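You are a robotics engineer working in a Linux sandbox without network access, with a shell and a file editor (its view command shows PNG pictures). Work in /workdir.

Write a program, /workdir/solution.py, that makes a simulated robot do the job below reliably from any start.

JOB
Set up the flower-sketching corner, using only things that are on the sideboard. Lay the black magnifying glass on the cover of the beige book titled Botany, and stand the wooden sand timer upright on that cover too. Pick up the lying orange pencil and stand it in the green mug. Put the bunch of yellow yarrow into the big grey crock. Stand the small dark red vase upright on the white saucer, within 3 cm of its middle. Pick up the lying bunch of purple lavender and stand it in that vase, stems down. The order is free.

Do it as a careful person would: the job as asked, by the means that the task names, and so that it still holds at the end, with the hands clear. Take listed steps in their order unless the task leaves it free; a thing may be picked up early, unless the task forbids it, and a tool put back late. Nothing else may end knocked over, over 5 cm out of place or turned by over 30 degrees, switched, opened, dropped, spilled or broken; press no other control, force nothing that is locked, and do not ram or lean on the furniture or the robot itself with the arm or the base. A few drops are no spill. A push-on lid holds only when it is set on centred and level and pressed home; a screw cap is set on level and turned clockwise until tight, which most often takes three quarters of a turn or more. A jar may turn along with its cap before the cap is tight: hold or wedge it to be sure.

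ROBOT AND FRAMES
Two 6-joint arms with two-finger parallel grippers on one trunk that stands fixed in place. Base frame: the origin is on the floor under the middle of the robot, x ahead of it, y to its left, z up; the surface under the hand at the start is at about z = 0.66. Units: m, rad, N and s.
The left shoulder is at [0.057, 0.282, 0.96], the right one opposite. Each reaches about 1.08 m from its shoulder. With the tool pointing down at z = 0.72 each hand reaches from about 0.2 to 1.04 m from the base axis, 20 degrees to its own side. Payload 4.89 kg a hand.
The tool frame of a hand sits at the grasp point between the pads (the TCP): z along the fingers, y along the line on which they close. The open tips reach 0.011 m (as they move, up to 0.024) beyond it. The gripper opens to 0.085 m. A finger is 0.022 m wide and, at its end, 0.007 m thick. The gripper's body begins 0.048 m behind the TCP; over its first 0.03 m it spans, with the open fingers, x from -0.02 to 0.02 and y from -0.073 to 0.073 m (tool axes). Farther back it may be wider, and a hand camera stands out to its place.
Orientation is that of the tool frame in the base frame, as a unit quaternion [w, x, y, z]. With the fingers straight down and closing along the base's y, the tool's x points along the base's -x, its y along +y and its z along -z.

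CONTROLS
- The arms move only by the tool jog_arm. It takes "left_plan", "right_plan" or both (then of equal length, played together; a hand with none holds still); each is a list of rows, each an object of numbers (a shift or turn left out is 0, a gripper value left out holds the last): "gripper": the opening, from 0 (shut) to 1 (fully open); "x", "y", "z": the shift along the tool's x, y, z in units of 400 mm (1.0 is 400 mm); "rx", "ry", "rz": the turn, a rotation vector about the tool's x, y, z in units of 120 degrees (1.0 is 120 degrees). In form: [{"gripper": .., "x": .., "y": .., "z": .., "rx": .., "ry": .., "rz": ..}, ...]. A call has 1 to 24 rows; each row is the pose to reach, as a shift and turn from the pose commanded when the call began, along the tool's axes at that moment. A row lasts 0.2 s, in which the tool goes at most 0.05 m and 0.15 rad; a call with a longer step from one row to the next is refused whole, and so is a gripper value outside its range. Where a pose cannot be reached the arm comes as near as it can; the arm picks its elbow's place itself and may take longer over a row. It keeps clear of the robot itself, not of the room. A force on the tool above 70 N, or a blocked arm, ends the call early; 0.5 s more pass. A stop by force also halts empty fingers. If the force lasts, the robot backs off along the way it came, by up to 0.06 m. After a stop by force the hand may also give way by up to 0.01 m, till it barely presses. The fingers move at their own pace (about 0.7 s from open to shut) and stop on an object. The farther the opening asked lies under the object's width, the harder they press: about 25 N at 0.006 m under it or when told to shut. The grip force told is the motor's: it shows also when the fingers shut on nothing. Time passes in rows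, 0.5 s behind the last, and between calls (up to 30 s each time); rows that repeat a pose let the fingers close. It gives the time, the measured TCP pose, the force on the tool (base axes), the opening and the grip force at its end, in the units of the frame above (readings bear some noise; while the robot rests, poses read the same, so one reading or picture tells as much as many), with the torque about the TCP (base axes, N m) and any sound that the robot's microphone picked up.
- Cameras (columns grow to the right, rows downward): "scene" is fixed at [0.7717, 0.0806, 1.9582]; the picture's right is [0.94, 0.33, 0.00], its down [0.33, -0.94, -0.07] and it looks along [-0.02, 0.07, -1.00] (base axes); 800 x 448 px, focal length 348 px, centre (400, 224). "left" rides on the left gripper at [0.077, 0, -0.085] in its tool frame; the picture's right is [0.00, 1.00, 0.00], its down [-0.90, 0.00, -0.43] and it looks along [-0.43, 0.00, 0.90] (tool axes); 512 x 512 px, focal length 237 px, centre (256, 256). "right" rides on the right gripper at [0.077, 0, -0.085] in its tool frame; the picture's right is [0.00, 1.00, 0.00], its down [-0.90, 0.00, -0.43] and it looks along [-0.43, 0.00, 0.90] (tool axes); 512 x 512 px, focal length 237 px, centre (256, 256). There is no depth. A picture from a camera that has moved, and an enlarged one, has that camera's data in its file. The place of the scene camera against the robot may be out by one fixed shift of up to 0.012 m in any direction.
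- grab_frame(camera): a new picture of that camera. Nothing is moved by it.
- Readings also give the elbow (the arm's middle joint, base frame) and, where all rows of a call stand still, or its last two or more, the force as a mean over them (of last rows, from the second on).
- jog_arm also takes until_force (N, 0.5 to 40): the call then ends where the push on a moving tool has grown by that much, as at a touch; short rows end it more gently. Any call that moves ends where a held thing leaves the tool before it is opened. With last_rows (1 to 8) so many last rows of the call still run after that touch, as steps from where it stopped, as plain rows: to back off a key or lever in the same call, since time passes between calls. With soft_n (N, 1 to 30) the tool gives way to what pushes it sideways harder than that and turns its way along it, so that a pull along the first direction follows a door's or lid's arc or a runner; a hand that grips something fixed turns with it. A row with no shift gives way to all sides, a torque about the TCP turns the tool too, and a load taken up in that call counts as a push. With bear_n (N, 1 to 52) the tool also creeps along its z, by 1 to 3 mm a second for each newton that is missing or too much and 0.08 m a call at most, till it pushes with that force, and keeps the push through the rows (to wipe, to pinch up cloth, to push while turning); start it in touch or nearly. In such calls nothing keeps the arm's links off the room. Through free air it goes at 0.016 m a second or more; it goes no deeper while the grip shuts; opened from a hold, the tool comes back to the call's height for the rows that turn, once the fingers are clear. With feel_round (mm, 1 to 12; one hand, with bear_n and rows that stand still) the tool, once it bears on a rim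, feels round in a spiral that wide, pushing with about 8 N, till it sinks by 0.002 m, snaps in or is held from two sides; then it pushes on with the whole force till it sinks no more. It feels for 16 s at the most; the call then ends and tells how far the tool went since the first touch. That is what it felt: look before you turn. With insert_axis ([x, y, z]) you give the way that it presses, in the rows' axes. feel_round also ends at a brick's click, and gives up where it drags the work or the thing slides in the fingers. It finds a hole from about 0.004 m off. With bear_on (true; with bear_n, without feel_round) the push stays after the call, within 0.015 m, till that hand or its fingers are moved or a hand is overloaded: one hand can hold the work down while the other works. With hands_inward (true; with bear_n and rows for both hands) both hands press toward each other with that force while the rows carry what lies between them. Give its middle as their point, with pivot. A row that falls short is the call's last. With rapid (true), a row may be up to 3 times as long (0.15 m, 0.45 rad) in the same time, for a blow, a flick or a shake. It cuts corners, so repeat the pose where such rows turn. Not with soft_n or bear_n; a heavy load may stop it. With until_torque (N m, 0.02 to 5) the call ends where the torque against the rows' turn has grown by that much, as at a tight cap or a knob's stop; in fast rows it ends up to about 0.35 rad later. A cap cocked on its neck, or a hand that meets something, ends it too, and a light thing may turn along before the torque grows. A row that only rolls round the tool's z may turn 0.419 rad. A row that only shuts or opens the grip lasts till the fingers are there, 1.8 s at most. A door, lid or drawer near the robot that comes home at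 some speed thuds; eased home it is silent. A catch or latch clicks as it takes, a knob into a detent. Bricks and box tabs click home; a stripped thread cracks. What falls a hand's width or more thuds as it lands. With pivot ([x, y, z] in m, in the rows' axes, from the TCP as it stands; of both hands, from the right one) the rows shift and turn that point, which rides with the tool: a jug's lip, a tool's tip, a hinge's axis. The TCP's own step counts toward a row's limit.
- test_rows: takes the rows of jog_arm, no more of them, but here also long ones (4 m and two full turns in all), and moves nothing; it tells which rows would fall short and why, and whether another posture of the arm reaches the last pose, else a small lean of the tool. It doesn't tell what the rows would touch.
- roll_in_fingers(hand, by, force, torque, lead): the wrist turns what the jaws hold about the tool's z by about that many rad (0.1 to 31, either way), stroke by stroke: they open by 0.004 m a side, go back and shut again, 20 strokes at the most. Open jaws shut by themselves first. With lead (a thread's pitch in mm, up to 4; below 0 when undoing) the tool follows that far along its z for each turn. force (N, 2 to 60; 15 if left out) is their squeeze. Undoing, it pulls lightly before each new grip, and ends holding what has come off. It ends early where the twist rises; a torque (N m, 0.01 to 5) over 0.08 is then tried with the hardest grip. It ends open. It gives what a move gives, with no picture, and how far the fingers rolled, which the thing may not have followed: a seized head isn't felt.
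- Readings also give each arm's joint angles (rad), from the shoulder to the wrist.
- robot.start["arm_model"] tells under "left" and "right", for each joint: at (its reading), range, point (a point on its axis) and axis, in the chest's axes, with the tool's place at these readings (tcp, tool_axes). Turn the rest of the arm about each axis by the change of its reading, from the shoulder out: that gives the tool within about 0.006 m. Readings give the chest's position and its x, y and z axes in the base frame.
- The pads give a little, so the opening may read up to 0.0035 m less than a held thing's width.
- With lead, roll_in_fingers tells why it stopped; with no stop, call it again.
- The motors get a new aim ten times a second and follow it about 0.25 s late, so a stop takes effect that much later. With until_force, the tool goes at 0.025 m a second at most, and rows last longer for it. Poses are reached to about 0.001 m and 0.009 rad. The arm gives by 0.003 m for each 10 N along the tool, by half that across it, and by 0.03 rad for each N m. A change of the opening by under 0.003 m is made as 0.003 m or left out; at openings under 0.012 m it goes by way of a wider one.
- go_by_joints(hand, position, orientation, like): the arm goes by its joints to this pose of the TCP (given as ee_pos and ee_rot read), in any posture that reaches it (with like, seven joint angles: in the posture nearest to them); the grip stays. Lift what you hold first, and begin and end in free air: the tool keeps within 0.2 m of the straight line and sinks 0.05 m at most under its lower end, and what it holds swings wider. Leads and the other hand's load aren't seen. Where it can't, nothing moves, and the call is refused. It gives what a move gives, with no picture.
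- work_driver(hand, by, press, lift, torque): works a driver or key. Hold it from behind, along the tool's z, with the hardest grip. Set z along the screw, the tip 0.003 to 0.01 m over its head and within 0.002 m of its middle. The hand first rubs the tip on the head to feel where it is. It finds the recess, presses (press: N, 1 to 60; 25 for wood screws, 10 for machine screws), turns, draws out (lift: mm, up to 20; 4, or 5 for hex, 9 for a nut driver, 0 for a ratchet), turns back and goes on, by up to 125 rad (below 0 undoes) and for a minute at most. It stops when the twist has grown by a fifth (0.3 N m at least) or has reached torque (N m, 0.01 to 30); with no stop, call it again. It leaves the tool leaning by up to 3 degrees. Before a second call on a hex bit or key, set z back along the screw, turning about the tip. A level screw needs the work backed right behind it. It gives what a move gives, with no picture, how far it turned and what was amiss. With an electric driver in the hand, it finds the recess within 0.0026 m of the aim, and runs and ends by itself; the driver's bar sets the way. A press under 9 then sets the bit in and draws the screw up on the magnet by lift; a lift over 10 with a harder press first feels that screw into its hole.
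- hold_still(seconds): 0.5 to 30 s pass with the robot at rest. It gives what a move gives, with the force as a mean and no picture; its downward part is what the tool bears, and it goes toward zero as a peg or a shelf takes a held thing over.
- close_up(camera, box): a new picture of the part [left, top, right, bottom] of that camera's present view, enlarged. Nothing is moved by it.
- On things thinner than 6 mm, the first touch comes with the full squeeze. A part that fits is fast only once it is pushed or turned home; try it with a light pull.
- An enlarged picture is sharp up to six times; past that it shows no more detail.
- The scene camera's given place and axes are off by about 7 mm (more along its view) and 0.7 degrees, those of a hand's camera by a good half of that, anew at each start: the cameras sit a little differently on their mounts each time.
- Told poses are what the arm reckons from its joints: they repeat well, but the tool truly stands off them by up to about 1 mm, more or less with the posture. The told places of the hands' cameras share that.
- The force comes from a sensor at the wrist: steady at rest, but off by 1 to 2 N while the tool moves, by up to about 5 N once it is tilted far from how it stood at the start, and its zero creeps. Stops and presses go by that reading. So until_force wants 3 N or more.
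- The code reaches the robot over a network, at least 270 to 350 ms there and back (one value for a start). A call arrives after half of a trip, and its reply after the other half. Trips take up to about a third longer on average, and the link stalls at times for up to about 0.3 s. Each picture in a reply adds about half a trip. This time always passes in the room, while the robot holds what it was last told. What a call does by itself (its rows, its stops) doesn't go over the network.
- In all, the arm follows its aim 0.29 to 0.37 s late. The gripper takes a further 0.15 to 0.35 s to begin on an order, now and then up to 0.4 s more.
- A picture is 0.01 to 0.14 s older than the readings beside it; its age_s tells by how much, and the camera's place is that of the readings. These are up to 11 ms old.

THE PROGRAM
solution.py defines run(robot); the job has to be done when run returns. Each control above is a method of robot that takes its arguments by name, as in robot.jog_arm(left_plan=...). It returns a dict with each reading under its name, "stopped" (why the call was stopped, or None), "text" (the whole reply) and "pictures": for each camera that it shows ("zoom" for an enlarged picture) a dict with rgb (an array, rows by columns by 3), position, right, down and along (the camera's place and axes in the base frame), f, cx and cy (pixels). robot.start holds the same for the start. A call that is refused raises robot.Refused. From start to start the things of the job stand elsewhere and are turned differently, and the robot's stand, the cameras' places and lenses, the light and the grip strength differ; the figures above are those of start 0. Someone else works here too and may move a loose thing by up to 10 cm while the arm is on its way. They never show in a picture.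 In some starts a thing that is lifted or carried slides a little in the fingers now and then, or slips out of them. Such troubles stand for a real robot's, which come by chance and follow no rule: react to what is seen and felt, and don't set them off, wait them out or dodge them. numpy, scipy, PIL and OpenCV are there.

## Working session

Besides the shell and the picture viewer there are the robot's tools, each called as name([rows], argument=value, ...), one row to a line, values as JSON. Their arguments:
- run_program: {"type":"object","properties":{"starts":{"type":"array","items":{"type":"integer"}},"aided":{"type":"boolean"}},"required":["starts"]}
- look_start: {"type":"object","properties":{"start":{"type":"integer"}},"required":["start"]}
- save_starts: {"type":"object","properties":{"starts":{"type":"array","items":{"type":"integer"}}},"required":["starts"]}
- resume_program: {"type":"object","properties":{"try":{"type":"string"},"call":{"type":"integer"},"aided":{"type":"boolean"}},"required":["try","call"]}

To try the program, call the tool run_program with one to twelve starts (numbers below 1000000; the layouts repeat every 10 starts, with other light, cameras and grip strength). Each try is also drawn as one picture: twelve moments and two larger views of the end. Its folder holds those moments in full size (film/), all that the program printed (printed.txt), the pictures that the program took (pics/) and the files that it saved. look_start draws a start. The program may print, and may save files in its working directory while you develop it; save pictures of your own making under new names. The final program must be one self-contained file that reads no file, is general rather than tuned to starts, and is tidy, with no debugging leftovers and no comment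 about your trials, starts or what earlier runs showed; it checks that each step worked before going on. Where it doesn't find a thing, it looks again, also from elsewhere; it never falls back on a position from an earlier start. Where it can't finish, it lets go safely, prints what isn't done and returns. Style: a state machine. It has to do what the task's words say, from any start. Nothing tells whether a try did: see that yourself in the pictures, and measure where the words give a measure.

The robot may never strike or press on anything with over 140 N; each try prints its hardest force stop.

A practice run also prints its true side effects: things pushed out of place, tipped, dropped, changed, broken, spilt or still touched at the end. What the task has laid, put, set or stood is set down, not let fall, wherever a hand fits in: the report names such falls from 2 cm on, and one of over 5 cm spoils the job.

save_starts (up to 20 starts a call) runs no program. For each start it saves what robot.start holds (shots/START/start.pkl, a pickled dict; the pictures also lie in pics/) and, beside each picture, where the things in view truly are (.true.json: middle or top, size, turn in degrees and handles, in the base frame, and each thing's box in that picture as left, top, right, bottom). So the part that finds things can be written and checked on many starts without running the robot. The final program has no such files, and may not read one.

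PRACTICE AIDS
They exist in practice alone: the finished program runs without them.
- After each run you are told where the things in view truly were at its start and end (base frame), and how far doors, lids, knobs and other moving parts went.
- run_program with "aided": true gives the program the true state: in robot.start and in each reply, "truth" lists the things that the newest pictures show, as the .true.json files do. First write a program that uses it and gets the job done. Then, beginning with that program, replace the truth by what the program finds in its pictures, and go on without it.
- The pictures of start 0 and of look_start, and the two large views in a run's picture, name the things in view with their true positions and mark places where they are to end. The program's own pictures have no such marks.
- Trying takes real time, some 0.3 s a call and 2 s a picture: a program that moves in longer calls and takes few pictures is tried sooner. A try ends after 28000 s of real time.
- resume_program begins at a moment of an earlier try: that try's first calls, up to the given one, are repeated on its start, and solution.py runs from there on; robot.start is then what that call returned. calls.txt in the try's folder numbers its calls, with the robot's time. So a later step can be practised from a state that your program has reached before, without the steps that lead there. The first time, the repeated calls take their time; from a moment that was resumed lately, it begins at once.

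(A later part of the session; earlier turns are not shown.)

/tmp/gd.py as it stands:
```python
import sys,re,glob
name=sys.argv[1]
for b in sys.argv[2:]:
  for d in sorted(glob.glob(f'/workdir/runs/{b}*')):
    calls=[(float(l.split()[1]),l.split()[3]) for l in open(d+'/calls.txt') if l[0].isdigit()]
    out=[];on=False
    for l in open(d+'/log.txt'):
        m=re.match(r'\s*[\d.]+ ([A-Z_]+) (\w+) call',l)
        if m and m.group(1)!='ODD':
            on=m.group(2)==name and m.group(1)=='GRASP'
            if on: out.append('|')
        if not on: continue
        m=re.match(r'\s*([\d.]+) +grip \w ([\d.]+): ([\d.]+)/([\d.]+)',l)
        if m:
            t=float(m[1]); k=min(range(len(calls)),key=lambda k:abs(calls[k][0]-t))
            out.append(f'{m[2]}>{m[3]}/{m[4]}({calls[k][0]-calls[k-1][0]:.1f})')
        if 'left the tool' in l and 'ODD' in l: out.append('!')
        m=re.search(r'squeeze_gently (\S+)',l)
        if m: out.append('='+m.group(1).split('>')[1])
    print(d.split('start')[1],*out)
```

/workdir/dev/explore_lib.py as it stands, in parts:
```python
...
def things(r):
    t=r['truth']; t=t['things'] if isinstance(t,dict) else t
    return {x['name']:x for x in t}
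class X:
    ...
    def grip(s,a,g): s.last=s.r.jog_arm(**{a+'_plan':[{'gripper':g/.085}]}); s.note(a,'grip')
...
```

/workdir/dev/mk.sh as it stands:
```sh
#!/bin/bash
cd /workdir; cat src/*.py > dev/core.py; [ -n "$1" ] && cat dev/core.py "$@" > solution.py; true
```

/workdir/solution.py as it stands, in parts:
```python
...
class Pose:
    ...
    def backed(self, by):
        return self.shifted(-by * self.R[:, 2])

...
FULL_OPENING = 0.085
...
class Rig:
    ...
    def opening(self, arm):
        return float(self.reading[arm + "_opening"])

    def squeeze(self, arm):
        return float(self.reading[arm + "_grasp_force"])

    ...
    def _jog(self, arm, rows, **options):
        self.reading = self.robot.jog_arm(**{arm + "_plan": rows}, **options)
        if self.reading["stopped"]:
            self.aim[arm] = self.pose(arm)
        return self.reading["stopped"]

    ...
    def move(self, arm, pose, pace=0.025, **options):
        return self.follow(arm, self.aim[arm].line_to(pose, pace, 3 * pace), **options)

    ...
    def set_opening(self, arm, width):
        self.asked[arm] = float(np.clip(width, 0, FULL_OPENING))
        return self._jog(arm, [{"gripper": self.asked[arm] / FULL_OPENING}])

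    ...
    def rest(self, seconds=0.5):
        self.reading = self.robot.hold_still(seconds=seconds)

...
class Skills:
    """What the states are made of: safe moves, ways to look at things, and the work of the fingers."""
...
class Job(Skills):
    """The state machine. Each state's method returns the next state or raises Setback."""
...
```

```bash
cd /workdir; python3 /tmp/gd.py lavender 075; echo; python3 /tmp/gd.py yarrow 075; echo; python3 /tmp/gd.py lavender 056 052 029; ls runs | sed 's/_start/ /' | awk '{a[$1]=a[$1]" "$2} END{for(k in a) print k,a[k]}' | sort | tail -30
```

```text
50 | 49.8>48.6/1.5(2.1) 52.9>52.5/0.1(1.6) 47.9>48.3/1.9(1.3) 51.0>50.9/0.1(1.8) ! 46.1>46.7/0.0(2.3) 43.0>44.2/6.6(1.8) =44.2/6.7
52 | 49.4>50.0/0.1(2.0) 46.3>48.1/3.2(1.8) 49.4>50.4/0.0(1.8) 44.7>47.3/5.2(1.6) 47.8>47.3/4.9(1.2) 43.6>46.8/8.1(1.7) =46.8/7.6
54 | 49.7>49.9/0.0(1.7) 46.6>48.1/2.4(1.6) 49.7>50.4/0.0(1.8) 44.9>46.8/5.9(1.4) =46.8/6.2
60 | 48.9>49.6/0.6(1.9) 45.8>47.6/3.9(1.3) 48.9>50.1/0.4(1.8) 44.2>47.3/6.5(1.6) =47.3/6.3
61 | 49.7>50.5/0.1(1.9) 46.6>47.5/3.1(1.8) 49.7>50.5/0.0(1.8) 45.1>47.3/5.6(1.5) 48.2>48.9/0.8(1.9) 44.4>46.7/7.9(1.7) =46.7/8.1
62 | 49.6>49.6/0.2(1.8) 46.5>47.7/5.1(1.5) 49.6>50.0/0.1(1.7) 45.8>46.6/0.6(2.1) 42.7>44.4/7.1(1.1) =44.4/7.6
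63 | 49.3>49.1/0.7(2.1) 46.2>47.5/3.3(1.9) 49.3>50.5/0.0(1.9) 44.2>46.7/5.8(1.5) 47.3>46.7/5.9(1.2) 43.5>46.4/8.6(1.9) =46.4/8.5
65 | 48.7>49.7/0.2(2.1) 45.6>47.5/3.5(1.7) 48.7>58.3/0.1(2.1) 43.6>46.8/6.1(1.3) 46.7>46.8/6.5(1.4) 42.6>46.8/7.6(2.1) =46.8/7.8
66 | 49.2>49.0/0.8(2.0) 46.1>47.1/4.5(1.6) 49.2>49.8/0.6(1.9) 44.8>47.1/4.5(2.4) 47.9>48.6/0.9(2.0) 43.5>46.7/7.3(2.3) =46.7/6.9
67 | 49.4>49.2/0.3(1.9) 46.3>47.3/4.5(1.8) 49.4>49.7/0.7(1.7) 44.9>47.3/5.0(2.1) 48.0>48.7/1.9(1.8) 43.7>46.1/8.9(1.9) =46.1/9.2
68 | 49.5>49.7/0.2(2.0) 46.4>46.9/0.6(1.8) 43.3>44.4/4.0(1.8) 46.4>46.9/0.1(2.2) 41.9>42.7/2.3(1.6) 45.0>45.5/0.3(1.7) 40.0>40.9/3.2(1.8) 43.1>43.0/0.1(2.2) 38.5>38.8/1.1(1.4) 41.6>41.6/0.1(1.8) 36.4>37.4/1.9(1.6) 39.5>40.9/0.8(1.8) ! 34.5>35.3/3.0(2.8) =35.3/1.6 | 49.5>50.0/0.3(2.0) 46.4>46.9/0.7(1.8) 43.3>44.1/0.8(1.8) 40.2>42.3/4.5(1.8) 43.3>44.4/0.1(1.8) 39.0>41.6/5.8(1.9) 42.1>43.0/2.8(1.8) 38.4>41.3/8.6(1.5) =41.3/8.8
69 | 48.7>48.6/1.0(2.2) 51.8>51.5/0.0(1.8) 45.7>48.0/3.0(1.5) 48.8>48.0/3.2(1.2) 43.6>46.7/6.9(1.3) =46.7/7.5

50 | 16.3>16.6/0.1(2.1) 13.2>14.1/0.5(1.8) 10.1>12.8/13.0(1.6) =12.8/11.5
52 | 16.0>15.5/0.0(2.1) 12.9>13.7/2.3(1.9) 16.0>16.0/0.0(2.0) 10.7>13.2/7.0(1.4) =13.2/6.6
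54 | 16.2>16.4/0.2(2.3) 13.1>13.5/1.8(1.8) 16.2>16.1/0.1(1.8) 11.2>13.3/5.5(1.4) 14.3>15.1/0.2(1.8) 10.6>13.3/7.6(1.4) =13.3/7.1
60 | 15.5>16.0/0.2(2.0) 12.4>12.3/20.7(1.8) 15.5>16.0/0.1(1.7) 9.8>12.9/5.1(1.6) 12.9>12.9/4.6(1.1) 8.4>12.3/9.8(1.4) =12.3/9.9 ! | 15.5>15.7/0.1(2.1) 12.4>13.2/1.3(1.7) 9.3>12.3/8.3(1.5) =12.3/7.8
61 | 16.3>16.7/0.1(2.1) 13.2>14.0/0.0(1.8) 10.1>13.2/9.4(1.5) =13.2/9.2
62 | 16.2>16.6/0.0(1.9) 13.1>13.7/1.3(1.7) 16.2>15.9/0.1(1.7) 11.2>13.3/4.6(1.3) 14.3>15.2/0.0(1.9) 10.1>12.9/12.4(1.3) =12.9/11.4
63 | 15.9>15.9/0.0(2.1) 12.8>13.5/1.1(1.9) 9.7>12.7/9.6(1.6) =12.7/9.8
65 | 15.3>15.1/0.0(2.3) 12.2>13.7/1.9(1.9) 15.3>16.1/0.2(1.9) 9.6>13.2/6.4(1.7) =13.2/6.1
66 | 15.7>15.6/0.0(2.1) 12.6>13.7/1.5(1.9) 15.7>16.3/0.0(1.9) 10.4>13.3/7.5(1.6) =13.3/7.4
67 | 16.0>15.6/0.0(2.0) 12.9>13.7/1.2(1.7) 16.0>16.1/0.2(1.7) 10.7>13.2/6.6(1.7) =12.7/6.8
68 | 16.1>15.7/0.0(2.1) 13.0>13.6/1.3(1.8) 16.1>16.1/0.1(1.8) 11.0>13.3/4.5(1.6) 14.1>15.0/0.1(1.8) 10.1>13.3/6.6(1.7) =12.9/6.6
69 | 15.3>15.4/0.1(2.1) 12.2>13.4/2.7(1.8) 15.3>16.0/0.1(1.9) 10.1>13.1/6.1(1.3) =13.1/5.7

50 | 43.3>46.4/12.1(3.1) =46.4/12.0 | 43.3>46.4/12.6(2.0) =46.4/12.8 | 43.3>43.5/0.1(2.0) 39.9>40.6/3.1(1.8) 43.4>43.2/0.0(2.2) 38.6>40.0/5.2(1.8) 42.1>41.9/0.1(1.8) 37.3>39.7/6.6(1.6) =39.7/6.7
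51 | 43.3>46.7/6.4(2.0) =46.7/7.0
52 | 43.3>46.4/8.7(2.8) =46.4/8.3 | 43.3>46.8/9.4(2.8) =46.8/9.0
53 | 43.3>46.2/9.6(2.6) =46.2/9.3
54 | 43.3>46.3/8.8(2.4) =46.3/8.5 | 43.3>46.3/8.2(2.0) =46.3/8.3
55 | 43.3>46.7/8.1(2.8) =46.7/8.2
56 | 43.3>46.7/7.4(2.8) =46.7/7.1
57 | 43.3>46.4/10.2(1.9) =46.4/9.6
58 | 43.3>46.8/8.7(2.7) =46.8/9.0
59 | 43.3>46.0/9.5(2.7) =46.0/9.8 | 43.3>46.4/8.7(3.0) =46.4/8.2
23 | 16.7>23.7/21.9(2.8) 30.9>31.2/0.0(2.2) 21.6>24.9/6.9(1.6) =24.9/6.0 | 16.7>24.0/23.1(2.8) 31.3>31.2/0.0(1.9) 22.0>24.9/6.5(1.7) =24.9/5.6 ! | 16.7>16.8/0.4(2.2) 21.9>21.6/0.0(1.7) 12.5>12.9/0.8(1.6) 17.9>18.0/0.0(1.6) 8.6>11.1/6.6(1.7) =11.1/6.6 | 16.7>23.7/19.5(2.9) 30.6>30.0/0.1(1.6) 21.3>24.9/6.9(1.7) =24.9/6.5
28 | 16.7>18.4/5.3(2.6) 23.8>23.7/0.9(2.0) 14.5>18.4/9.0(1.6) =18.4/8.5
31 | 16.7>23.6/19.0(2.9) 30.5>30.4/0.2(1.6) 21.2>24.3/6.9(1.7) =24.3/7.0
35 | 16.7>24.1/23.8(3.1) 30.7>30.4/0.0(2.1) 21.4>24.4/9.4(2.4) =24.4/10.4
40 | 16.7>22.9/17.7(2.6) 29.2>29.3/0.1(1.5) 19.9>23.2/11.1(1.6) =23.2/10.5
42 | 16.7>23.1/15.2(2.9) 29.6>29.6/0.0(1.6) 20.3>23.5/9.2(1.6) =23.5/8.9
44 | 16.7>22.6/19.7(1.9) 28.7>28.9/0.0(1.5) 19.4>22.9/10.6(1.7) =22.9/10.3
46 | 16.7>21.6/25.7(2.7) =21.6/19.2
28 | 45.0>45.6/0.2(2.1) 42.0>43.5/4.6(1.8) 45.5>46.1/0.1(1.9) 40.6>42.9/7.6(2.2) ! | 45.0>45.1/0.0(1.9) 42.0>43.5/3.9(1.8) 45.5>46.1/0.1(1.8) 40.6>41.9/5.3(1.6) 44.1>44.5/0.0(2.2) 39.2>41.6/7.0(1.6)
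38 | 45.0>45.3/1.0(2.1) 42.0>43.7/4.2(1.9) 45.5>46.0/0.1(2.0) 40.6>42.3/6.4(1.6) 44.1>44.4/0.1(2.7) 39.2>41.6/6.4(1.7) 42.7>41.6/6.5(1.2) 37.8>41.2/9.3(1.5)
40 | 45.0>46.7/17.7(3.0) 42.0>44.7/9.9(1.6)
41 | 45.0>47.3/4.7(2.0) 48.5>49.6/0.0(1.9) 43.6>46.4/7.6(1.6)
42
43 | 45.0>47.1/4.4(2.7) 48.5>48.7/0.9(1.9) 43.6>46.5/6.6(2.1)
44 | 45.0>47.4/4.3(1.9) 48.5>48.5/0.0(1.7) 43.6>46.2/8.2(1.5)
45 | 45.0>47.3/6.5(1.9)
46 | ! 45.0>45.5/0.6(2.9) 45.0>45.5/1.2(1.1) ! 42.0>52.0/0.0(2.6) 42.0>45.2/0.1(2.1) 38.9>38.3/27.1(1.4) ! | 45.0>44.8/0.2(2.0) 42.0>40.9/2.1(1.3) ! 38.9>38.0/28.1(3.0) ! 38.9>40.9/0.1(1.0) 38.9>40.3/4.7(2.1) 42.4>42.5/0.0(1.9) ! 37.5>38.3/5.2(2.4) 37.5>38.3/5.0(1.2) 41.0>40.9/0.1(1.9) 36.1>38.0/6.2(2.4) 39.6>40.0/1.1(2.0) 34.7>37.6/10.4(2.2)
47 | 45.0>47.1/4.3(1.9) 48.5>49.5/0.2(1.9) 43.6>46.8/8.1(1.7)
48 | 45.0>46.0/3.8(2.0) 48.5>48.4/0.1(2.1) 43.6>44.4/3.4(1.5) 47.1>47.2/0.8(2.1) 42.2>44.0/4.0(1.5) 45.7>46.4/0.5(1.7) 40.8>43.2/7.5(1.5)
49 | 45.0>47.1/4.5(2.0) 48.5>49.8/0.3(1.9) 43.6>46.4/9.3(1.7)
047  46
048  46
049  46
050  40
051  40
052  23 28 31 35 40 42 44 46
053  46
054  40
055  40
056  50 51 52 53 54 55 56 57 58 59
057  50
058  50
059  50
060  50
061  57
062  57
063  57
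064  50
065  50
066  50
067  50
068  54
069  50
070  50
071  50
072  50
073  50
074  50
075  50 52 54 60 61 62 63 65 66 67 68 69
076  50 54 60 62
```

```bash
cd /workdir; cat src/35_things.py; cat src/40_find.py
```

```text
# ---------------------------------------------------------------- the things
# A standing thing's frame lies under its middle. A lying thing's frame lies on the top under its lower end (the
# magnifier's under its lens), with x along it. The book's frame lies in the middle of its cover, with y along it.

X_AXIS, Y_AXIS = heading(0.0), heading(np.pi / 2)
BOOK_SIZE, BOOK_TOP = np.array([0.171, 0.22]), 0.04
CROCK_HEIGHT, CROCK_RIM, CROCK_MOUTH, CROCK_FLOOR = 0.238, 0.091, 0.074, 0.013
MUG_HEIGHT, MUG_RIM, MUG_FLOOR = 0.095, 0.039, 0.007
VASE_HEIGHT, VASE_LIP, VASE_BELLY, VASE_FLOOR = 0.111, 0.0178, 0.034, 0.005
TIMER_HEIGHT, TIMER_RADIUS = 0.081, 0.017
SAUCER_HEIGHT, SAUCER_RADIUS, SAUCER_FLOOR = 0.018, 0.06, 0.007
LENS_RADIUS, LENS_TO_END = 0.023, 0.081
LENGTH = {"pencil": 0.178, "lavender": 0.207, "yarrow": 0.21}
LEANING_RADIUS = {"pencil": 0.075, "lavender": 0.055, "yarrow": 0.07}
AXIS_HEIGHT = {"pencil": 0.0035, "lavender": 0.008, "yarrow": 0.012}
HEADS = 0.19                # from the yarrow's lower end to its flower heads

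BODY = {name: np.array(balls, float) for name, balls in {
    "magnifier": [(*(0.018 * heading(a)[:2]), 0.004, 0.007) for a in np.arange(0, 6.2, 0.7)]
                 + [(x, 0, 0.004, 0.005) for x in np.arange(0.03, 0.08, 0.012)],
    "timer": [(0, 0, z, 0.02) for z in (0.018, 0.04, 0.063)],
    "vase": [(0, 0, 0.035, 0.035), (0, 0, 0.06, 0.026), (0, 0, 0.094, 0.02)],
    "pencil": [(x, 0, 0.0035, 0.0045) for x in np.linspace(0.004, 0.174, 12)],
    "lavender": [(x, 0, 0.008, 0.007) for x in (0.006, 0.02, 0.034, 0.048)]
                + [(x, 0, 0.012, 0.013) for x in (0.07, 0.09, 0.11, 0.13)]
                + [(x, y, 0.013, 0.014) for x in (0.155, 0.175, 0.195) for y in (-0.012, 0.012)],
    "yarrow": [(x, 0, 0.01, 0.008) for x in (0.007, 0.022, 0.037, 0.052)]
              + [(x, y * x, 0.016, 0.012) for x in (0.08, 0.11, 0.14, 0.165) for y in (-0.14, 0.14)]
              + [(0.193, y, 0.019, 0.018) for y in np.linspace(-0.041, 0.041, 5)],
}.items()}

HOLDER = {"magnifier": "book", "timer": "book", "yarrow": "crock", "vase": "saucer", "lavender": "vase", "pencil": "mug"}
WORDS = {"magnifier": "the magnifying glass lies on the book", "timer": "the sand timer stands on the book",
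         "yarrow": "the yarrow is in the crock", "vase": "the vase stands on the saucer",
         "lavender": "the lavender stands in the vase", "pencil": "the pencil stands in the mug"}


def tubes_of(name, pose):
    """Upright tubes (x, y, inner radius, outer radius, top) that cover a thing."""
    x, y, z = pose.p
    if name in BODY:
        return [(*c[:2], -1, r, c[2] + r) for c, r in zip(pose.apply(BODY[name][:, :3]), BODY[name][:, 3])]
    if name == "book":
        spots = pose.apply([(a, b, 0) for a in (-0.05, 0.05) for b in (-0.075, 0, 0.075)])
        return [(*spot[:2], -1, 0.06, z) for spot in spots]
    return {"crock": [(x, y, CROCK_MOUTH, 0.098, z + CROCK_HEIGHT)],
            "saucer": [(x, y, -1, SAUCER_RADIUS, z + SAUCER_HEIGHT)],
            "mug": [(x, y, MUG_RIM - 0.006, MUG_RIM + 0.002, z + MUG_HEIGHT)]
                   + [(*pose.apply([out, 0, 0])[:2], -1, 0.016, z + 0.085) for out in (0.052, 0.064)]}[name]


@dataclass
class Scene:
    """What is known of the sideboard: where the things are, and tubes that cover whatever else lies on it."""
    board: Board
    things: dict = field(default_factory=dict)
    clutter: list = field(default_factory=list)
    placed: set = field(default_factory=set)

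    def tubes(self, without=()):
        tubes = list(self.clutter)
        for name, pose in self.things.items():
            if name in without:
                continue
            if name in self.placed and name in LENGTH:
                x, y, z = self.things[HOLDER[name]].p
                tubes.append((x, y, -1, LEANING_RADIUS[name], z + LENGTH[name] + 0.005))
            else:
                tubes += tubes_of(name, pose)
        return tubes

    def on_cover(self, points, border=0.0):
        return bool((np.abs(self.things["book"].inverse().apply(points)[..., :2]) < BOOK_SIZE / 2 - border).all())

    def support(self, name, pose):
        """The height of what a thing at that place rests on."""
        middle = pose.apply(BODY[name][:, :3].mean(axis=0))
        if "book" in self.things and self.on_cover(middle):
            return self.things["book"].p[2]
        on_saucer = name not in LENGTH and "saucer" in self.things and gap(middle, self.things["saucer"].p) < 0.035
        return self.board.z + SAUCER_FLOOR * on_saucer

    def rests_in_place(self, name):
        """Whether the magnifier, the timer or the vase is where the job wants it."""
        if name == "vase":
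            return gap(self.things[name].p, self.things["saucer"].p) < 0.02
        return self.on_cover(self.things[name].apply(BODY[name][:, :3]), BODY[name][:, 3].max())


# ---------------------------------------------------------------- finding things
# A feature turns a picture from above, with the size of its pixels, into values from 0 to 1.

def green(rgb, _):
    r, g, b = channels(rgb)
    return ramp(g / (r + 2), 0.74, 0.95) * ramp((g - b) / (g + 10), 0.08, 0.2)


def stem_green(rgb, _):
    r, g, b = channels(rgb)
    return ramp(g / (r + 2), 0.88, 1.0) * ramp((g - b) / (g + 10), 0.12, 0.25) * ramp(g, 190, 140)


def deep_green(rgb, _):
    r, g, b = channels(rgb)
    return ramp((g - np.maximum(r, b)) / (g + 10), 0.05, 0.2)


def purple(rgb, _):
    r, g, b = channels(rgb)
    return ramp((b - g) / (b + 10), 0.06, 0.25) * ramp((r - g) / (b + 10), 0.0, 0.08)


def yellow(rgb, _):
    r, g, _ = channels(rgb)
    return ramp(yellowness(rgb), 0.52, 0.66) * ramp(saturation(rgb), 0.55, 0.72) * ramp(g / (r + 2), 1.0, 0.92)


def beige(rgb, _):
    r, g, b = channels(rgb)
    return ramp(yellowness(rgb), 0.5, 0.62) * ramp(saturation(rgb), 0.62, 0.5) * ramp(r - b, 18, 40) * ramp(g / (r + 2), 1.08, 1.02)


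def light_wood(rgb, _):
    tone = yellowness(rgb)
    return ramp(tone, 0.4, 0.5) * ramp(tone, 0.78, 0.66) * ramp(saturation(rgb), 0.36, 0.48)


def orange(rgb, _):
    return ramp(yellowness(rgb), 0.37, 0.47) * ramp(yellowness(rgb), 0.85, 0.75) * ramp(saturation(rgb), 0.5, 0.65)


def twine(rgb, _):
    tone = yellowness(rgb)
    return ramp(tone, 0.5, 0.62) * ramp(tone, 1.0, 0.88) * ramp(saturation(rgb), 0.25, 0.36)


def colourless(rgb, _):
    return ramp(saturation(rgb), 0.34, 0.2) * ramp(rgb[..., 1], 20, 45)


def white(rgb, step):
    return colourless(rgb, step) * ramp(rgb[..., 1], 90, 150)


def dark_red(rgb, _):
    r, g, _ = channels(rgb)
    return ramp(yellowness(rgb), 0.24, 0.14) * ramp(r / (g + 3), 1.3, 1.8)


def narrow(image, size, step, operation):
    """What is left of the image when light (opening) or dark (closing) parts narrower than size are taken out."""
    return cv2.morphologyEx(image, operation, np.ones((2 * int(size / step / 2) + 1,) * 2, np.uint8))


def dark_line(rgb, step):
    return ramp(rgb[..., 0] / (narrow(rgb[..., 0], 0.014, step, cv2.MORPH_CLOSE) + 4), 0.85, 0.45)


def dark_spot(rgb, step):
    return ramp(rgb[..., 0] / (narrow(rgb[..., 0], 0.045, step, cv2.MORPH_CLOSE) + 4), 0.8, 0.3)


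def light_line(rgb, step):
    lighter = rgb[..., 1] / (narrow(rgb[..., 1], 0.014, step, cv2.MORPH_OPEN) + 4)
    return ramp(lighter, 1.08, 1.35) * ramp(rgb[..., 0] / (rgb[..., 1] + 2), 1.0, 1.12)


def grey_line(rgb, step):
    return ramp(rgb[..., 1] / (narrow(rgb[..., 1], 0.035, step, cv2.MORPH_OPEN) + 4), 1.05, 1.5) * colourless(rgb, step)


def redder(rgb, step):
    """Light wood on a paler ground."""
    r, g, b = channels(blur(rgb, 1))
    tone = (g + b) / (2 * r + 2)
    return ramp(narrow(tone, 0.05, step, cv2.MORPH_CLOSE) - tone, 0.03, 0.1) * ramp(yellowness(rgb), 0.34, 0.42) * ramp(r, 60, 100)


def orientation(image):
    """The gradient with its angle doubled, as a complex number; summed over the channels."""
    x, y = (cv2.Sobel(image, cv2.CV_32F, *order, scale=1 / 8) for order in ((1, 0), (0, 1)))
    return np.atleast_3d((x * x - y * y) + 2j * x * y).sum(axis=2).astype(np.complex64)


def outline(rgb, _):
    edges = orientation(np.log(blur(rgb, 0.8) + 12))
    return edges / (np.abs(edges) + 0.004)


# A shape gives the signed distance of points (x, y) from its border.

def disc(radius):
    return lambda x, y: np.hypot(x, y) - radius


def ring(radius, half):
    return lambda x, y: np.abs(np.hypot(x, y) - radius) - half


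def bar(start, end, half, end_half=None):
    """Runs along x; it may widen toward its end."""
    def distance(x, y):
        width = np.interp(x, [start, end], [half, end_half or half])
        return np.maximum(np.abs(x - (start + end) / 2) - (end - start) / 2, np.abs(y) - width)
    return distance


def joined(*shapes):
    return lambda x, y: np.min([shape(x, y) for shape in shapes], axis=0)


@dataclass(frozen=True)
class Cue:
    """A feature that fills a shape at some height over the thing's frame, and is absent in a margin around it."""
    feature: callable
    height: float
    shape: callable
    margin: float = 0.0
    weight: float = 1.0

    def kernel(self, x, y, step):
        distance = self.shape(x, y).astype(np.float32)
        if self.feature is outline:
            band = np.exp(-(distance / (1.2 * step)) ** 2)
            return np.conj(orientation(distance / step)) * band / band.sum()
        inside = ramp(distance, step / 2, -step / 2)
        around = ramp(distance, self.margin + step / 2, self.margin - step / 2) - inside
        return inside / inside.sum() - around / max(around.sum(), 1)


@dataclass(frozen=True)
class Looks:
    """How a thing looks: cues within `reach` of the point `middle` on its x axis, repeating after `period` degrees.

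    A fit of `least` is enough to tell it from anything else.
    """
    cues: list
    least: float
    reach: float
    middle: float = 0.0
    period: float = 0.0
    step: float = 0.002


COVER = bar(-BOOK_SIZE[0] / 2, BOOK_SIZE[0] / 2, BOOK_SIZE[1] / 2)
TIE = bar(0.012, 0.024, 0.0055)
LOOKS = {
    "crock": Looks([Cue(outline, 0.236, disc(CROCK_MOUTH)), Cue(outline, 0.226, disc(0.092)),
                    Cue(grey_line, 0.236, ring(0.082, 0.007), 0.006), Cue(colourless, 0.03, disc(0.08), weight=0.5)],
                   0.36, 0.1, step=0.003),
    "book": Looks([Cue(beige, 0.0, COVER, 0.02), Cue(outline, 0.0, COVER)], 0.45, 0.165, period=180, step=0.003),
    "saucer": Looks([Cue(white, SAUCER_HEIGHT, disc(SAUCER_RADIUS), 0.01), Cue(outline, SAUCER_HEIGHT, disc(SAUCER_RADIUS))],
                    0.42, 0.075, step=0.003),
    "mug": Looks([Cue(outline, MUG_HEIGHT, disc(MUG_RIM - 0.001)), Cue(colourless, MUG_HEIGHT, disc(0.035), 0.008),
                  Cue(deep_green, 0.02, disc(0.036), weight=0.7), Cue(deep_green, 0.065, bar(0.043, 0.072, 0.007), 0.01, 0.7)],
                 0.39, 0.09, period=360, step=0.003),
    "vase": Looks([Cue(dark_red, 0.035, disc(0.032), 0.008), Cue(dark_spot, VASE_HEIGHT, disc(0.016), 0.004),
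                   Cue(outline, VASE_HEIGHT, disc(VASE_LIP - 0.001))], 0.38, 0.045),
    "timer": Looks([Cue(light_wood, TIMER_HEIGHT, disc(TIMER_RADIUS), 0.005), Cue(outline, TIMER_HEIGHT, disc(TIMER_RADIUS)),
                    Cue(light_wood, 0.005, disc(TIMER_RADIUS), 0.005, 0.4)], 0.42, 0.027),
    "magnifier": Looks([Cue(dark_line, 0.005, ring(LENS_RADIUS - 0.0015, 0.002), 0.005),
                        Cue(dark_line, 0.005, bar(LENS_RADIUS, LENS_TO_END, 0.004), 0.005)], 0.42, 0.062, 0.029, 360),
    "pencil": Looks([Cue(light_line, 0.005, bar(0.003, 0.175, 0.0038), 0.005)], 0.5, 0.098, 0.089, 180),
    "lavender": Looks([Cue(purple, 0.016, bar(0.156, 0.202, 0.022), 0.008), Cue(light_line, 0.012, TIE, 0.006, 0.4),
                       Cue(green, 0.008, joined(bar(0.002, 0.07, 0.004), bar(0.07, 0.1, 0.006, 0.012),
                                                bar(0.1, 0.152, 0.006, 0.015)), 0.007)], 0.45, 0.115, 0.103, 360, 0.003),
    "yarrow": Looks([Cue(yellow, 0.02, bar(0.178, 0.208, 0.05), 0.01, 0.7), Cue(light_line, 0.012, TIE, 0.006, 0.4),
                     Cue(green, 0.01, bar(0.0, 0.06, 0.005), 0.007, 0.7),
                     Cue(green, 0.014, bar(0.06, 0.172, 0.008, 0.038), 0.012, 0.7)], 0.35, 0.135, 0.105, 360, 0.003),
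}
TIMER_ON_COVER = Looks([Cue(redder, TIMER_HEIGHT - 0.003, disc(0.018), 0.008), Cue(outline, TIMER_HEIGHT, disc(TIMER_RADIUS)),
                        Cue(redder, 0.005, disc(TIMER_RADIUS), 0.008, 0.8), Cue(outline, 0.006, disc(TIMER_RADIUS), weight=0.6)],
                       0.39, 0.03)
LOWER_END = {
    "lavender": Looks([Cue(stem_green, 0.0, bar(0.002, 0.07, 0.004), 0.005), Cue(twine, 0.0, TIE, 0.004, 0.6),
                       Cue(outline, 0.0, bar(0.002, 0.07, 0.0042), weight=0.6)], 0.27, 0.045, 0.036, 360, 0.0015),
    "pencil": Looks([Cue(orange, 0.0, bar(0.015, 0.09, 0.0038), 0.004), Cue(outline, 0.0, bar(0.015, 0.09, 0.0038))],
                    0.3, 0.045, 0.052, 360, 0.0015),
}
LOWER_END["yarrow"] = LOWER_END["lavender"]
LOWER_POINTS = np.array([(0.0, 0.0, 0.0), (0.07, 0.0, 0.0)])


def looks_of(name, z):
    return TIMER_ON_COVER if name == "timer" and z > SURFACE_HEIGHT + BOOK_TOP / 2 else LOOKS[name]


@dataclass
class Sighting:
    """Where a thing was seen, how well its visible part fits, and how much of it was visible."""
    pose: Pose
    fit: float
    visible: float


def evidence(feature, views, grid, z):
    """The feature as a mean over the views, the sharper ones counting more, and where any view gives it."""
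    total, weights = np.zeros(grid.shape, np.float32), np.zeros(grid.shape, np.float32)
    for view in views:
        rgb, grain = view.flat(grid, z)
        weight = 1 / np.maximum(grain, 0.0015) ** 2
        if weight.any():
            total, weights = total + feature(rgb, grid.step) * weight, weights + weight
    return total / np.maximum(weights, 1), weights > 0


def correlate(values, kernel):
    if np.iscomplexobj(kernel):
        return correlate(values.real, kernel.real) - correlate(values.imag, kernel.imag)
    return cv2.filter2D(np.ascontiguousarray(values), -1, kernel.astype(np.float32), borderType=cv2.BORDER_CONSTANT)


def best_match(looks, views, grid, z, yaws, prior):
    """The best sighting on the grid at one of the yaws; prior(points, yaw) adds to the score of its middle's place."""
    maps = [evidence(cue.feature, views, grid, z + cue.height) for cue in looks.cues]
    shares = np.array([cue.weight for cue in looks.cues]) / sum(cue.weight for cue in looks.cues)
    offsets = Grid(np.zeros(3), (looks.reach,) * 2, grid.step, grid.across).points(0.0)
    points, best = grid.points(z), None
    for yaw in yaws:
        x, y = offsets @ heading(yaw) + looks.middle, offsets @ heading(yaw + np.pi / 2)
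        kernels = [share * cue.kernel(x, y, grid.step) for share, cue in zip(shares, looks.cues)]
        score = sum(correlate(values, kernel) for (values, _), kernel in zip(maps, kernels)) + prior(points, yaw)
        spot = np.unravel_index(np.argmax(score), score.shape)
        if best is None or score[spot] > best[0]:
            best = score[spot], spot, yaw, kernels
    score, spot, yaw, kernels = best
    visible = sum(share * correlate(seen.astype(np.float32), np.abs(kernel) / np.abs(kernel).sum())[spot]
                  for share, (_, seen), kernel in zip(shares, maps, kernels))
    return Sighting(Pose(points[spot] - looks.middle * heading(yaw), turn(yaw * UP)), score / max(visible, 0.3), visible)


def only(allowed):
    return np.where(allowed, 0.0, -9.0)


def distances(points, middle):
    return np.hypot(points[..., 0] - middle[0], points[..., 1] - middle[1])


def within(middle, radius, favoured=0.0):
    """A prior that allows a disc, and prefers a smaller one."""
    return lambda points, _: only(distances(points, middle) < radius) + 0.06 * (distances(points, middle) < favoured)


def search(looks, views, area, z, prior, yaw=0.0, swing=np.pi):
    """Finds the best match in an area (a grid of any step), within swing of that yaw: first roughly, then finely."""
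    spacing, swing = 2.2 * looks.step / looks.reach, min(swing, np.radians(looks.period) / 2)
    grid = replace(area, half=np.add(area.half, looks.reach), step=looks.step)
    found = best_match(looks, views, grid, z, yaw + np.arange(-swing, swing + 1e-6, spacing), prior)
    middle, yaw = found.pose.apply(looks.middle * X_AXIS), azimuth(found.pose.R[:, 0])
    grid = Grid(middle, (looks.reach + 3 * looks.step,) * 2, looks.step / 3)
    yaws = yaw + spacing * np.linspace(-1, 1, 11) if swing else [yaw]
    return best_match(looks, views, grid, z, yaws, within(middle, 3 * looks.step))


def displacement(name, a, b):
    """How far apart two poses put a thing, at the place where they differ most."""
    if name in BODY:
        return float(np.linalg.norm(a.apply(BODY[name][:, :3]) - b.apply(BODY[name][:, :3]), axis=1).max())
    return gap(a.p, b.p)


def find_anywhere(name, views, board, z):
    """Searches the whole top for a thing whose frame lies at height z. Returns its pose, or None."""
    longer = replace(board, ends=(board.ends[0] - 0.1, board.ends[1] + 0.1))
    found = search(looks_of(name, z), views, board_grid(longer, 1), z, lambda points, _: only(longer.inset(points) > -0.01))
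    return found.pose if found.fit > looks_of(name, z).least and found.visible > 0.75 else None


def find_near(name, views, expected, radius=0.13):
    """Searches round an expected pose; less proof is needed that the thing is still right there."""
    looks = looks_of(name, expected.p[2])
    middle = expected.apply(looks.middle * X_AXIS)
    found = search(looks, views, Grid(middle, (radius,) * 2, 1), expected.p[2], within(middle, radius, 0.012),
                   azimuth(expected.R[:, 0]))
    if displacement(name, found.pose, expected) < 0.012:
        return found.pose if found.fit > 0.7 * looks.least and found.visible > 0.4 else None
    return found.pose if found.fit > looks.least and found.visible > 0.75 else None


def match_in_place(name, view, expected, swing):
    looks = looks_of(name, expected.p[2])
    middle = expected.apply(looks.middle * X_AXIS)
    return search(looks, [view], Grid(middle, (0.012, 0.012), 1), expected.p[2], within(middle, 0.012), azimuth(expected.R[:, 0]), swing)


def hanging_from_origin(distance):
    """A prior for a place on a thing that may have turned about the origin, and slid a little from that distance."""
    def prior(points, yaw):
        slid = np.abs(points @ heading(yaw) + distance)
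        return only((np.abs(points @ heading(yaw + np.pi / 2)) < 0.015) & (slid < 0.035)) - 4 * slid
    return prior


def sight_lower_end(name, view, expected, tool):
    """The lines of sight (eye, rays) to the two LOWER_POINTS of a held thing, or None if the view does not show them."""
    looks, axis = LOWER_END[name], expected.R[:, 0]
    end = expected.apply(AXIS_HEIGHT[name] * UP)
    held_at = end + axis * ((tool.p - end) @ axis)
    frame = Pose(held_at, axes(axis, view.pose.p - held_at) @ axes(X_AXIS, UP))
    middle = frame.inverse().apply(end + looks.middle * axis)
    found = search(looks, [replace(view, pose=frame.inverse() @ view.pose)], Grid(middle, (0.05, 0.09), 1), 0.0,
                   hanging_from_origin(-middle[0]), 0.0, 1.0)
    if found.fit > looks.least and found.visible > 0.5:
        return view.pose.p, unit((frame @ found.pose).apply(LOWER_POINTS) - view.pose.p)
    return None


def hanging_pose(name, sights, expected, tool):
    """A held thing's pose that agrees best with the lines of sight and with how the pads let it move."""
    points = expected.apply(LOWER_POINTS + AXIS_HEIGHT[name] * UP)
    laws = [[(way / spread, point) for way, spread in zip(tool.R.T, (0.02, 0.005, 0.03))] for point in points]
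    for eye, rays in sights:
        aside = unit(np.cross(*rays))
        for law, ray in zip(laws, rays):
            law += [(aside / 0.0006, eye), (np.cross(aside, ray) / (0.005 if name == "lavender" else 0.03), eye)]
    end, upper = (np.linalg.lstsq([way for way, _ in law], [way @ point for way, point in law], rcond=None)[0] for law in laws)
    R = turn_between(expected.R[:, 0], unit(upper - end)) @ expected.R
    return Pose(end - AXIS_HEIGHT[name] * R[:, 2], R)


def colour_area(feature, view, middle, radius, facing=UP):
    """The area that shows the feature on a disc, in square centimetres."""
    frame = Pose(middle, axes(facing, unit([0.3, 0.8, 0.5])))
    grid = Grid(np.zeros(3), (radius,) * 2, 0.001)
    values, _ = evidence(feature, [replace(view, pose=frame.inverse() @ view.pose)], grid, 0.0)
    return float(values[distances(grid.points(0.0), grid.middle) < radius].sum()) / 100


def shows_in_holder(name, view, holder):
    """Whether the view shows the yarrow, the lavender or the pencil in its holder."""
    if name == "lavender":
        heads = holder.p + 0.185 * UP
        return colour_area(purple, view, heads, 0.055, view.pose.p - heads) > 2.0
    feature, height, radius = {"yarrow": (yellow, CROCK_HEIGHT, CROCK_MOUTH), "pencil": (orange, MUG_HEIGHT, MUG_RIM - 0.008)}[name]
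    mouth = holder.p + height * UP
    return unit(view.pose.p - mouth)[2] > 0.5 and colour_area(feature, view, mouth, radius) > 0.8


def find_clutter(views, scene):
    """Tubes that cover what else lies on the top: places that no view shows as wood."""
    def wooden(rgb, _):
        r, g, _ = channels(rgb)
        return ramp(yellowness(rgb), 0.1, 0.16) * ramp(yellowness(rgb), 0.56, 0.48) * ramp(r / (g + 2), 1.06, 1.15)

    board = scene.board
    grid = board_grid(board, 0.003)
    wood, seen = evidence(wooden, views, grid, board.z + 0.012)
    share = cv2.blur(((wood < 0.25) & seen).astype(np.float32), (9, 9))[4::9, 4::9]
    spots = grid.points(board.z)[4::9, 4::9][share > 0.2]
    known = np.array([tube for name, pose in scene.things.items() for tube in tubes_of(name, pose)]).reshape(-1, 5)
    return [(x, y, -1, 0.022, board.z + 0.04) for x, y, _ in spots[board.inset(spots) > 0.025]
            if (np.hypot(known[:, 0] - x, known[:, 1] - y) - known[:, 3] > 0.03).all()]
```

```bash
cd /workdir; for r in 064 065 066 067 068 069 070 071 072 073 074; do d=$(ls -d runs/${r}_*); echo "== $d"; cat $d/printed.txt | cut -c1-1500 | head -12; done; ls -t /tmp/x*.py | head; for r in 066 067 069 070 071 072 073 074; do d=$(ls -d runs/${r}_*); echo "== $d"; grep -c grip $d/log.txt; done
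```

```text
== runs/064_start50
start 45.4/9.5 [61.  0. 23.] 10 | rest 45.4/9.0 [61.  1. 23.] 10 | 0 45.4/9.6 [61.  1. 24.] 10 | 0 45.4/9.9 [60.  1. 24.] 23 | 8 45.4/9.8 [61.  1. 23.] 37 | 16 45.4/8.9 [61.  1. 23.] 49 | 24 45.4/9.5 [61.  1. 23.] 61 | 32 45.4/9.2 [61.  1. 24.] 71 | 40 45.4/9.6 [60.  1. 24.] 80 | 48 45.4/9.7 [61.  1. 23.] 80 | Not done: the yarrow is in the crock | Not done: the lavender stands in the vase | Not done: the pencil stands in the mug
== runs/065_start50
== runs/066_start50
== runs/067_start50
11.2: 13.1/5.1(1.6)>6 13.1/4.8(1.5)>4 13.1/4.6(1.5)>5 13.1/4.5(1.5)>4 13.1/4.9(1.8)>4 13.1/4.8(1.6)>5 
10.6: 12.8/7.8(1.5)>7 12.8/10.6(1.5)>10 13.1/6.1(1.7)>6 12.8/9.3(1.8)>9 13.1/6.0(1.6)>6 12.8/9.3(2.0)>10 
== runs/068_start54
== runs/069_start50
0.0122 8.0 [-0.9, -0.1, 0.4] [([0.341, 0.206, 0.678], -52.0, 1)]
== runs/070_start50
10.5: 12.8/6 12.8/6 11.2/2(2.9) 11.2/2 11.2/0 11.2/2 11.2/1 11.2/0 11.2/0 11.2/2 11.2/2 11.2/1 11.2/3 11.2/1 11.2/1 11.2/2 11.2/2 11.2/1 11.2/2 11.2/1 11.2/1 11.2/3 11.2/1 11.2/1 11.2/2 11.2/2 11.2/1 11.2/2 11.2/2 11.2/0 11.2/2 11.2/1 11.2/1 11.2/2 11.2/2 11.2/1 11.2/2 11.2/1 11.2/2 11.2/3 
== runs/071_start50
12.8/7 12.8/6 12.5/4 11.5/3 12.2/2 11.5/2 11.5/4 11.2/2 11.5/1 11.2/3 11.5/1 11.5/0 11.2/2 11.5/2 11.5/1 11.2/2 11.5/2 11.5/1 11.2/2 11.5/2 11.5/1 11.2/3 11.5/1 11.5/1 11.2/2 11.5/2 11.2/2 10.9/0 11.2/0 11.2/0 10.9/1 10.9/1 10.9/0 10.9/0 11.2/1 11.2/0 10.9/1 10.9/1 10.9/1 10.9/0 11.2/0 11.2/0 10.9/1 10.9/1 10.9/1 10.9/0 11.2/0 11.2/0 10.9/2 10.9/1 10.9/0 10.9/0 11.2/0 11.2/0 10.9/1 10.9/1 10.9/0 10.9/0 11.2/0 11.2/0 10.9/2 10.9/0 10.9/0 10.9/0 11.2/0 11.2/0 10.9/1 10.9/1 10.9/0 10.9/0 11.2/0 11.2/1 10.9/2 10.9/1 10.9/0 10.9/0 11.2/0 11.2/1 10.9/1 10.9/1 10.9/0 10.9/0 11.2/0 11.2/1 10.9/2 10.9/1 10.9/1 10.9/0 11.2/0 11.2/0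 
== runs/072_start50
0.0128 7.0 0.0128 6.9 [-0.9  0.1  0.2] [0.3152 0.2406 0.6869]
0.0128 5.4 0.0128 5.7 [-0.9  0.1  0.1] [0.3152 0.2406 0.6868]
== runs/073_start50
0.0128 6.9 0.0128 6.9 [-0.9  0.   0.3] [0.3152 0.2406 0.6869]
0.0128 5.4 0.0128 5.7 [-0.9 -0.2  0.3] [0.3152 0.2406 0.6868]
0.0205 0.2 0.0115 3.2 [-0.9  0.  -0.4] [0.3152 0.2404 0.6875]
0.0115 4.1 0.0115 3.9 [-0.8  0.  -0.6] [0.3152 0.2404 0.6875]
== runs/074_start50
15.5: 15.4/0.2(2.0) z0.6869 | 10.65: 12.2/3.5(2.5) z0.6869 | 30: 30.4/0.1(1.6) z0.6869 | 15.5: 15.4/0.0(1.6) z0.6869 | 10.65: 12.5/4.8(1.5) z0.6869 | 15.5: 15.4/0.1(1.5) z0.6869 | 10.65: 12.5/5.2(1.3) z0.6869 | 15.5: 15.4/0.1(1.6) z0.6869 | 10.65: 12.5/4.6(1.4) z0.6869 | 
/tmp/x7.py
/tmp/x6.py
/tmp/x5.py
/tmp/x4.py
/tmp/x3.py
/tmp/x2.py
/tmp/x1.py
== runs/066_start50
== runs/067_start50
== runs/069_start50
== runs/070_start50
== runs/071_start50
== runs/072_start50
== runs/073_start50
== runs/074_start50grep: runs/066_start50/log.txt: No such file or directory
grep: runs/067_start50/log.txt: No such file or directory
grep: runs/069_start50/log.txt: No such file or directory
grep: runs/070_start50/log.txt: No such file or directory
grep: runs/071_start50/log.txt: No such file or directory
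grep: runs/072_start50/log.txt: No such file or directory
grep: runs/073_start50/log.txt: No such file or directory
grep: runs/074_start50/log.txt: No such file or directory
```

```bash
cd /workdir; for i in 2 3 4 5 6; do echo "--- x$i"; cat /tmp/x$i.py; done; for r in 070 073 074; do echo == $r; tail -22 runs/${r}_start50/calls.txt | head -40 | cut -c1-100; done; grep -n "" runs/070_start50/calls.txt | sed -n '1,3p'
```

```text
--- x2
def _ho(s):
    rig=s.rig; t=s.transfer; arm=t.arm; c=s.scene.things['crock'].p
    best=None
    for yaw,ln in product(YAWS,(0,.2,-.2)):
        P=stood('yarrow',c+(CROCK_HEIGHT+0.03)*UP,yaw,ln)@t.grasp
        q=joints_for(arm,[P],np.sign(rig.joints(arm)[4]))[0]
        if np.isnan(q).any(): continue
        r=s.planner().space(arm,0.02,['yarrow']).room(q)[0]
        k=strain(q,r)+abs(ln)
        if r>0.005 and (best is None or k<best[0]): best=(k,q)
    s.go(arm,best[1]); rig.rest(); builtins.print('over',TRUTH['yarrow bunch']['centre'],rig.opening(arm),rig.squeeze(arm))
    rig.set_opening(arm,0.04); rig.rest(2); rig.move(arm,rig.aim[arm].backed(0.08)); return State.DONE
Job.hand_over=_ho
_tr=Planner.transfers
Planner.transfers=lambda s,name,hold,present,count=3: _tr(s,name,hold,{'right':present['right']} if hold=='stems' else present,count)
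Planner.takeover=lambda *a: True
--- x3
def run(robot):
    rig=Rig(robot); rig.move('right',rig.aim['right'].shifted(-0.04*UP),0.01); print(rig.pose('right').p)
    rig.set_opening('right',0.06); rig.rest(2); rig.move('right',rig.aim['right'].backed(0.07))
--- x4
from PIL import Image
def experiment(s):
    rig=s.rig; arm='left'; ims=[]
    def snap():
        v=rig.look(arm); z=rig.look_closely(v,corners_round(rig.pose(arm).p,0.05)); ims.append(cv2.resize(z.rgb,(400,400)))
    def say(t):
        y=TRUTH['lavender bunch']; T=rig.pose(arm)
        builtins.print(t,f"{rig.opening(arm)*1000:.1f}/{rig.squeeze(arm):.1f}",(T.inverse().apply(y['centre'])*1000).round(0),round(np.degrees(np.arccos(-T.R[2,2]))),end=' | ')
    snap(); say('start'); rig.rest(12); rig.look(arm); say('rest')
    thing=s.scene.things['lavender']; grasp=thing.inverse()@rig.pose(arm).shifted(-LIFT*UP)
    t=Transfer('lavender','lavender',arm,0,thing,grasp,None,None); s.held[arm]=t; s.transfer=t
    d=s.planner().set_down('lavender','lavender',arm,grasp,rig.joints(arm)); c=s.way(arm,d.q_above)
    for a,b in zip(c,c[1:]):
        P=paced(rig.aim[arm],tool_poses(arm,joint_line(a,b,0.004)),0.028)
        for k in range(0,len(P),8):
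            st=rig.follow(arm,P[k:k+8]); snap(); say(k)
            if st: builtins.print(st[:50]); break
        if st: break
    ims=(ims+[ims[0]*0]*6)[:6]
    Image.fromarray(np.vstack([np.hstack(ims[:3]),np.hstack(ims[3:6])])).save('x.png')
    return State.DONE
--- x5
def run(robot):
    rig=Rig(robot); a='left'
    for w in (10.5,):
        line=f'{w}: '
        for n in range(40):
            t=rig.reading['time_s']
            rig.set_opening(a,(w+0.15*(n%3-1))/1000); f=rig.squeeze(a); dt=rig.reading['time_s']-t; line+=f"{rig.opening(a)*1000:.1f}/{f:.0f}"+(f'({dt:.1f})' if dt>2.1 else '')
            rig.rest(); line+=(f">{rig.squeeze(a):.0f} " if abs(f-rig.squeeze(a))>1.5 else ' ')
            rig.set_opening(a,0.034)
        print(line)
--- x6
def run(robot):
    rig=Rig(robot); a='left'
    line=''
    for w in (15.5,10.65,30,15.5,10.65,15.5,10.65,15.5,10.65):
        t=rig.reading['time_s']; rig.set_opening(a,w/1000)
        line+=f"{w}: {rig.opening(a)*1000:.1f}/{rig.squeeze(a):.1f}({rig.reading['time_s']-t:.1f}) z{rig.pose(a).p[2]:.4f} | "
    print(line)
== 070
218 456.7 s jog_arm
219 458.5 s jog_arm
220 459.9 s hold_still
221 461.7 s jog_arm
222 463.2 s jog_arm
223 464.6 s hold_still
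224 466.1 s jog_arm
225 467.7 s jog_arm
226 469.0 s hold_still
227 470.6 s jog_arm
228 472.4 s jog_arm
229 473.8 s hold_still
230 475.5 s jog_arm
231 477.1 s jog_arm
232 478.5 s hold_still
233 480.0 s jog_arm
234 481.6 s jog_arm
235 482.9 s hold_still
236 484.5 s jog_arm
237 486.1 s jog_arm
238 487.4 s hold_still
239 489.2 s jog_arm
== 073
118 301.1 s jog_arm
119 301.4 s grab_frame
120 303.3 s jog_arm
121 304.8 s hold_still
122 306.6 s jog_arm
123 307.9 s hold_still
124 309.7 s jog_arm
125 311.1 s hold_still
126 313.1 s jog_arm
127 314.4 s hold_still
128 317.4 s jog_arm
129 318.9 s hold_still
130 320.6 s jog_arm
131 322.0 s hold_still
132 323.8 s jog_arm
133 325.2 s hold_still
134 325.6 s grab_frame
135 326.1 s close_up
136 328.1 s jog_arm
137 329.4 s hold_still
138 329.8 s grab_frame
139 330.3 s close_up
== 074
107 262.3 s close_up
108 262.8 s close_up
109 283.4 s jog_arm
110 287.9 s jog_arm
111 289.0 s jog_arm
112 289.4 s grab_frame
113 292.2 s jog_arm
114 293.9 s jog_arm
115 294.3 s grab_frame
116 297.8 s jog_arm
117 299.9 s jog_arm
118 301.1 s jog_arm
119 301.4 s grab_frame
120 303.4 s jog_arm
121 305.9 s jog_arm
122 307.5 s jog_arm
123 309.1 s jog_arm
124 310.6 s jog_arm
125 312.1 s jog_arm
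126 313.4 s jog_arm
127 315.0 s jog_arm
128 316.4 s jog_arm
1:1 3.8 s jog_arm
2:2 6.8 s jog_arm
3:3 7.1 s grab_frame
```

```bash
cd /workdir; cat > /tmp/x8.py <<'E'

import json
HOLDER={"yarrow":"crock"}
class Over(Exception): pass
def _bench(s,arm,grip):
    rig=s.rig; k=1400+53*rig.strength; width=grip.width; out=[]; rng=np.random.default_rng(int(rig.strength*10)); sign=[1]
    along=rig.aim[arm].R.T@s.scene.things['yarrow'].R[:,0]
    def order(w,moving):
        t=rig.reading['time_s']; row={"gripper":w/FULL_OPENING}
        if moving:
            sign[0]*=-1; row.update(zip('xyz',(sign[0]*0.0015*along/0.4).tolist()))
        rig._jog(arm,[row]); return [round(w*1000,1),round(rig.opening(arm)*1000,1),rig.squeeze(arm),round(rig.reading['time_s']-t,1),bool(rig.reading['stopped'])]
    asked=width-0.0007-7.5/k
    for n in range(64):
        m='ACBDACAD'[n%8]
        if n: o=order(0.034 if m in 'AB' else asked+0.005,m in 'BD')
        else: o=None
        c=order(asked,m in 'BD')
        r=None
        if m in 'BD' or c[2]<4 or c[2]>12:
            rig.rest(); r=[round(rig.opening(arm)*1000,1),rig.squeeze(arm)]
        out.append((m,o,c,r))
        f=rig.squeeze(arm)
        if f<4.5: asked-=min(0.001,(6.5-f)/k)
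        json.dump([rig.strength,out],open('b.json','w'))
        if asked<0.004: break
    rig.set_opening(arm,0.034); rig.move(arm,rig.aim[arm].backed(0.07)); raise Over
Skills.close_on=_bench
def run(robot):
    try: Job(robot).run()
    except Over: pass
E
bash dev/mk.sh /tmp/x8.py; python3 -c "import ast;ast.parse(open('solution.py').read())"
```

```text
(no output)
```

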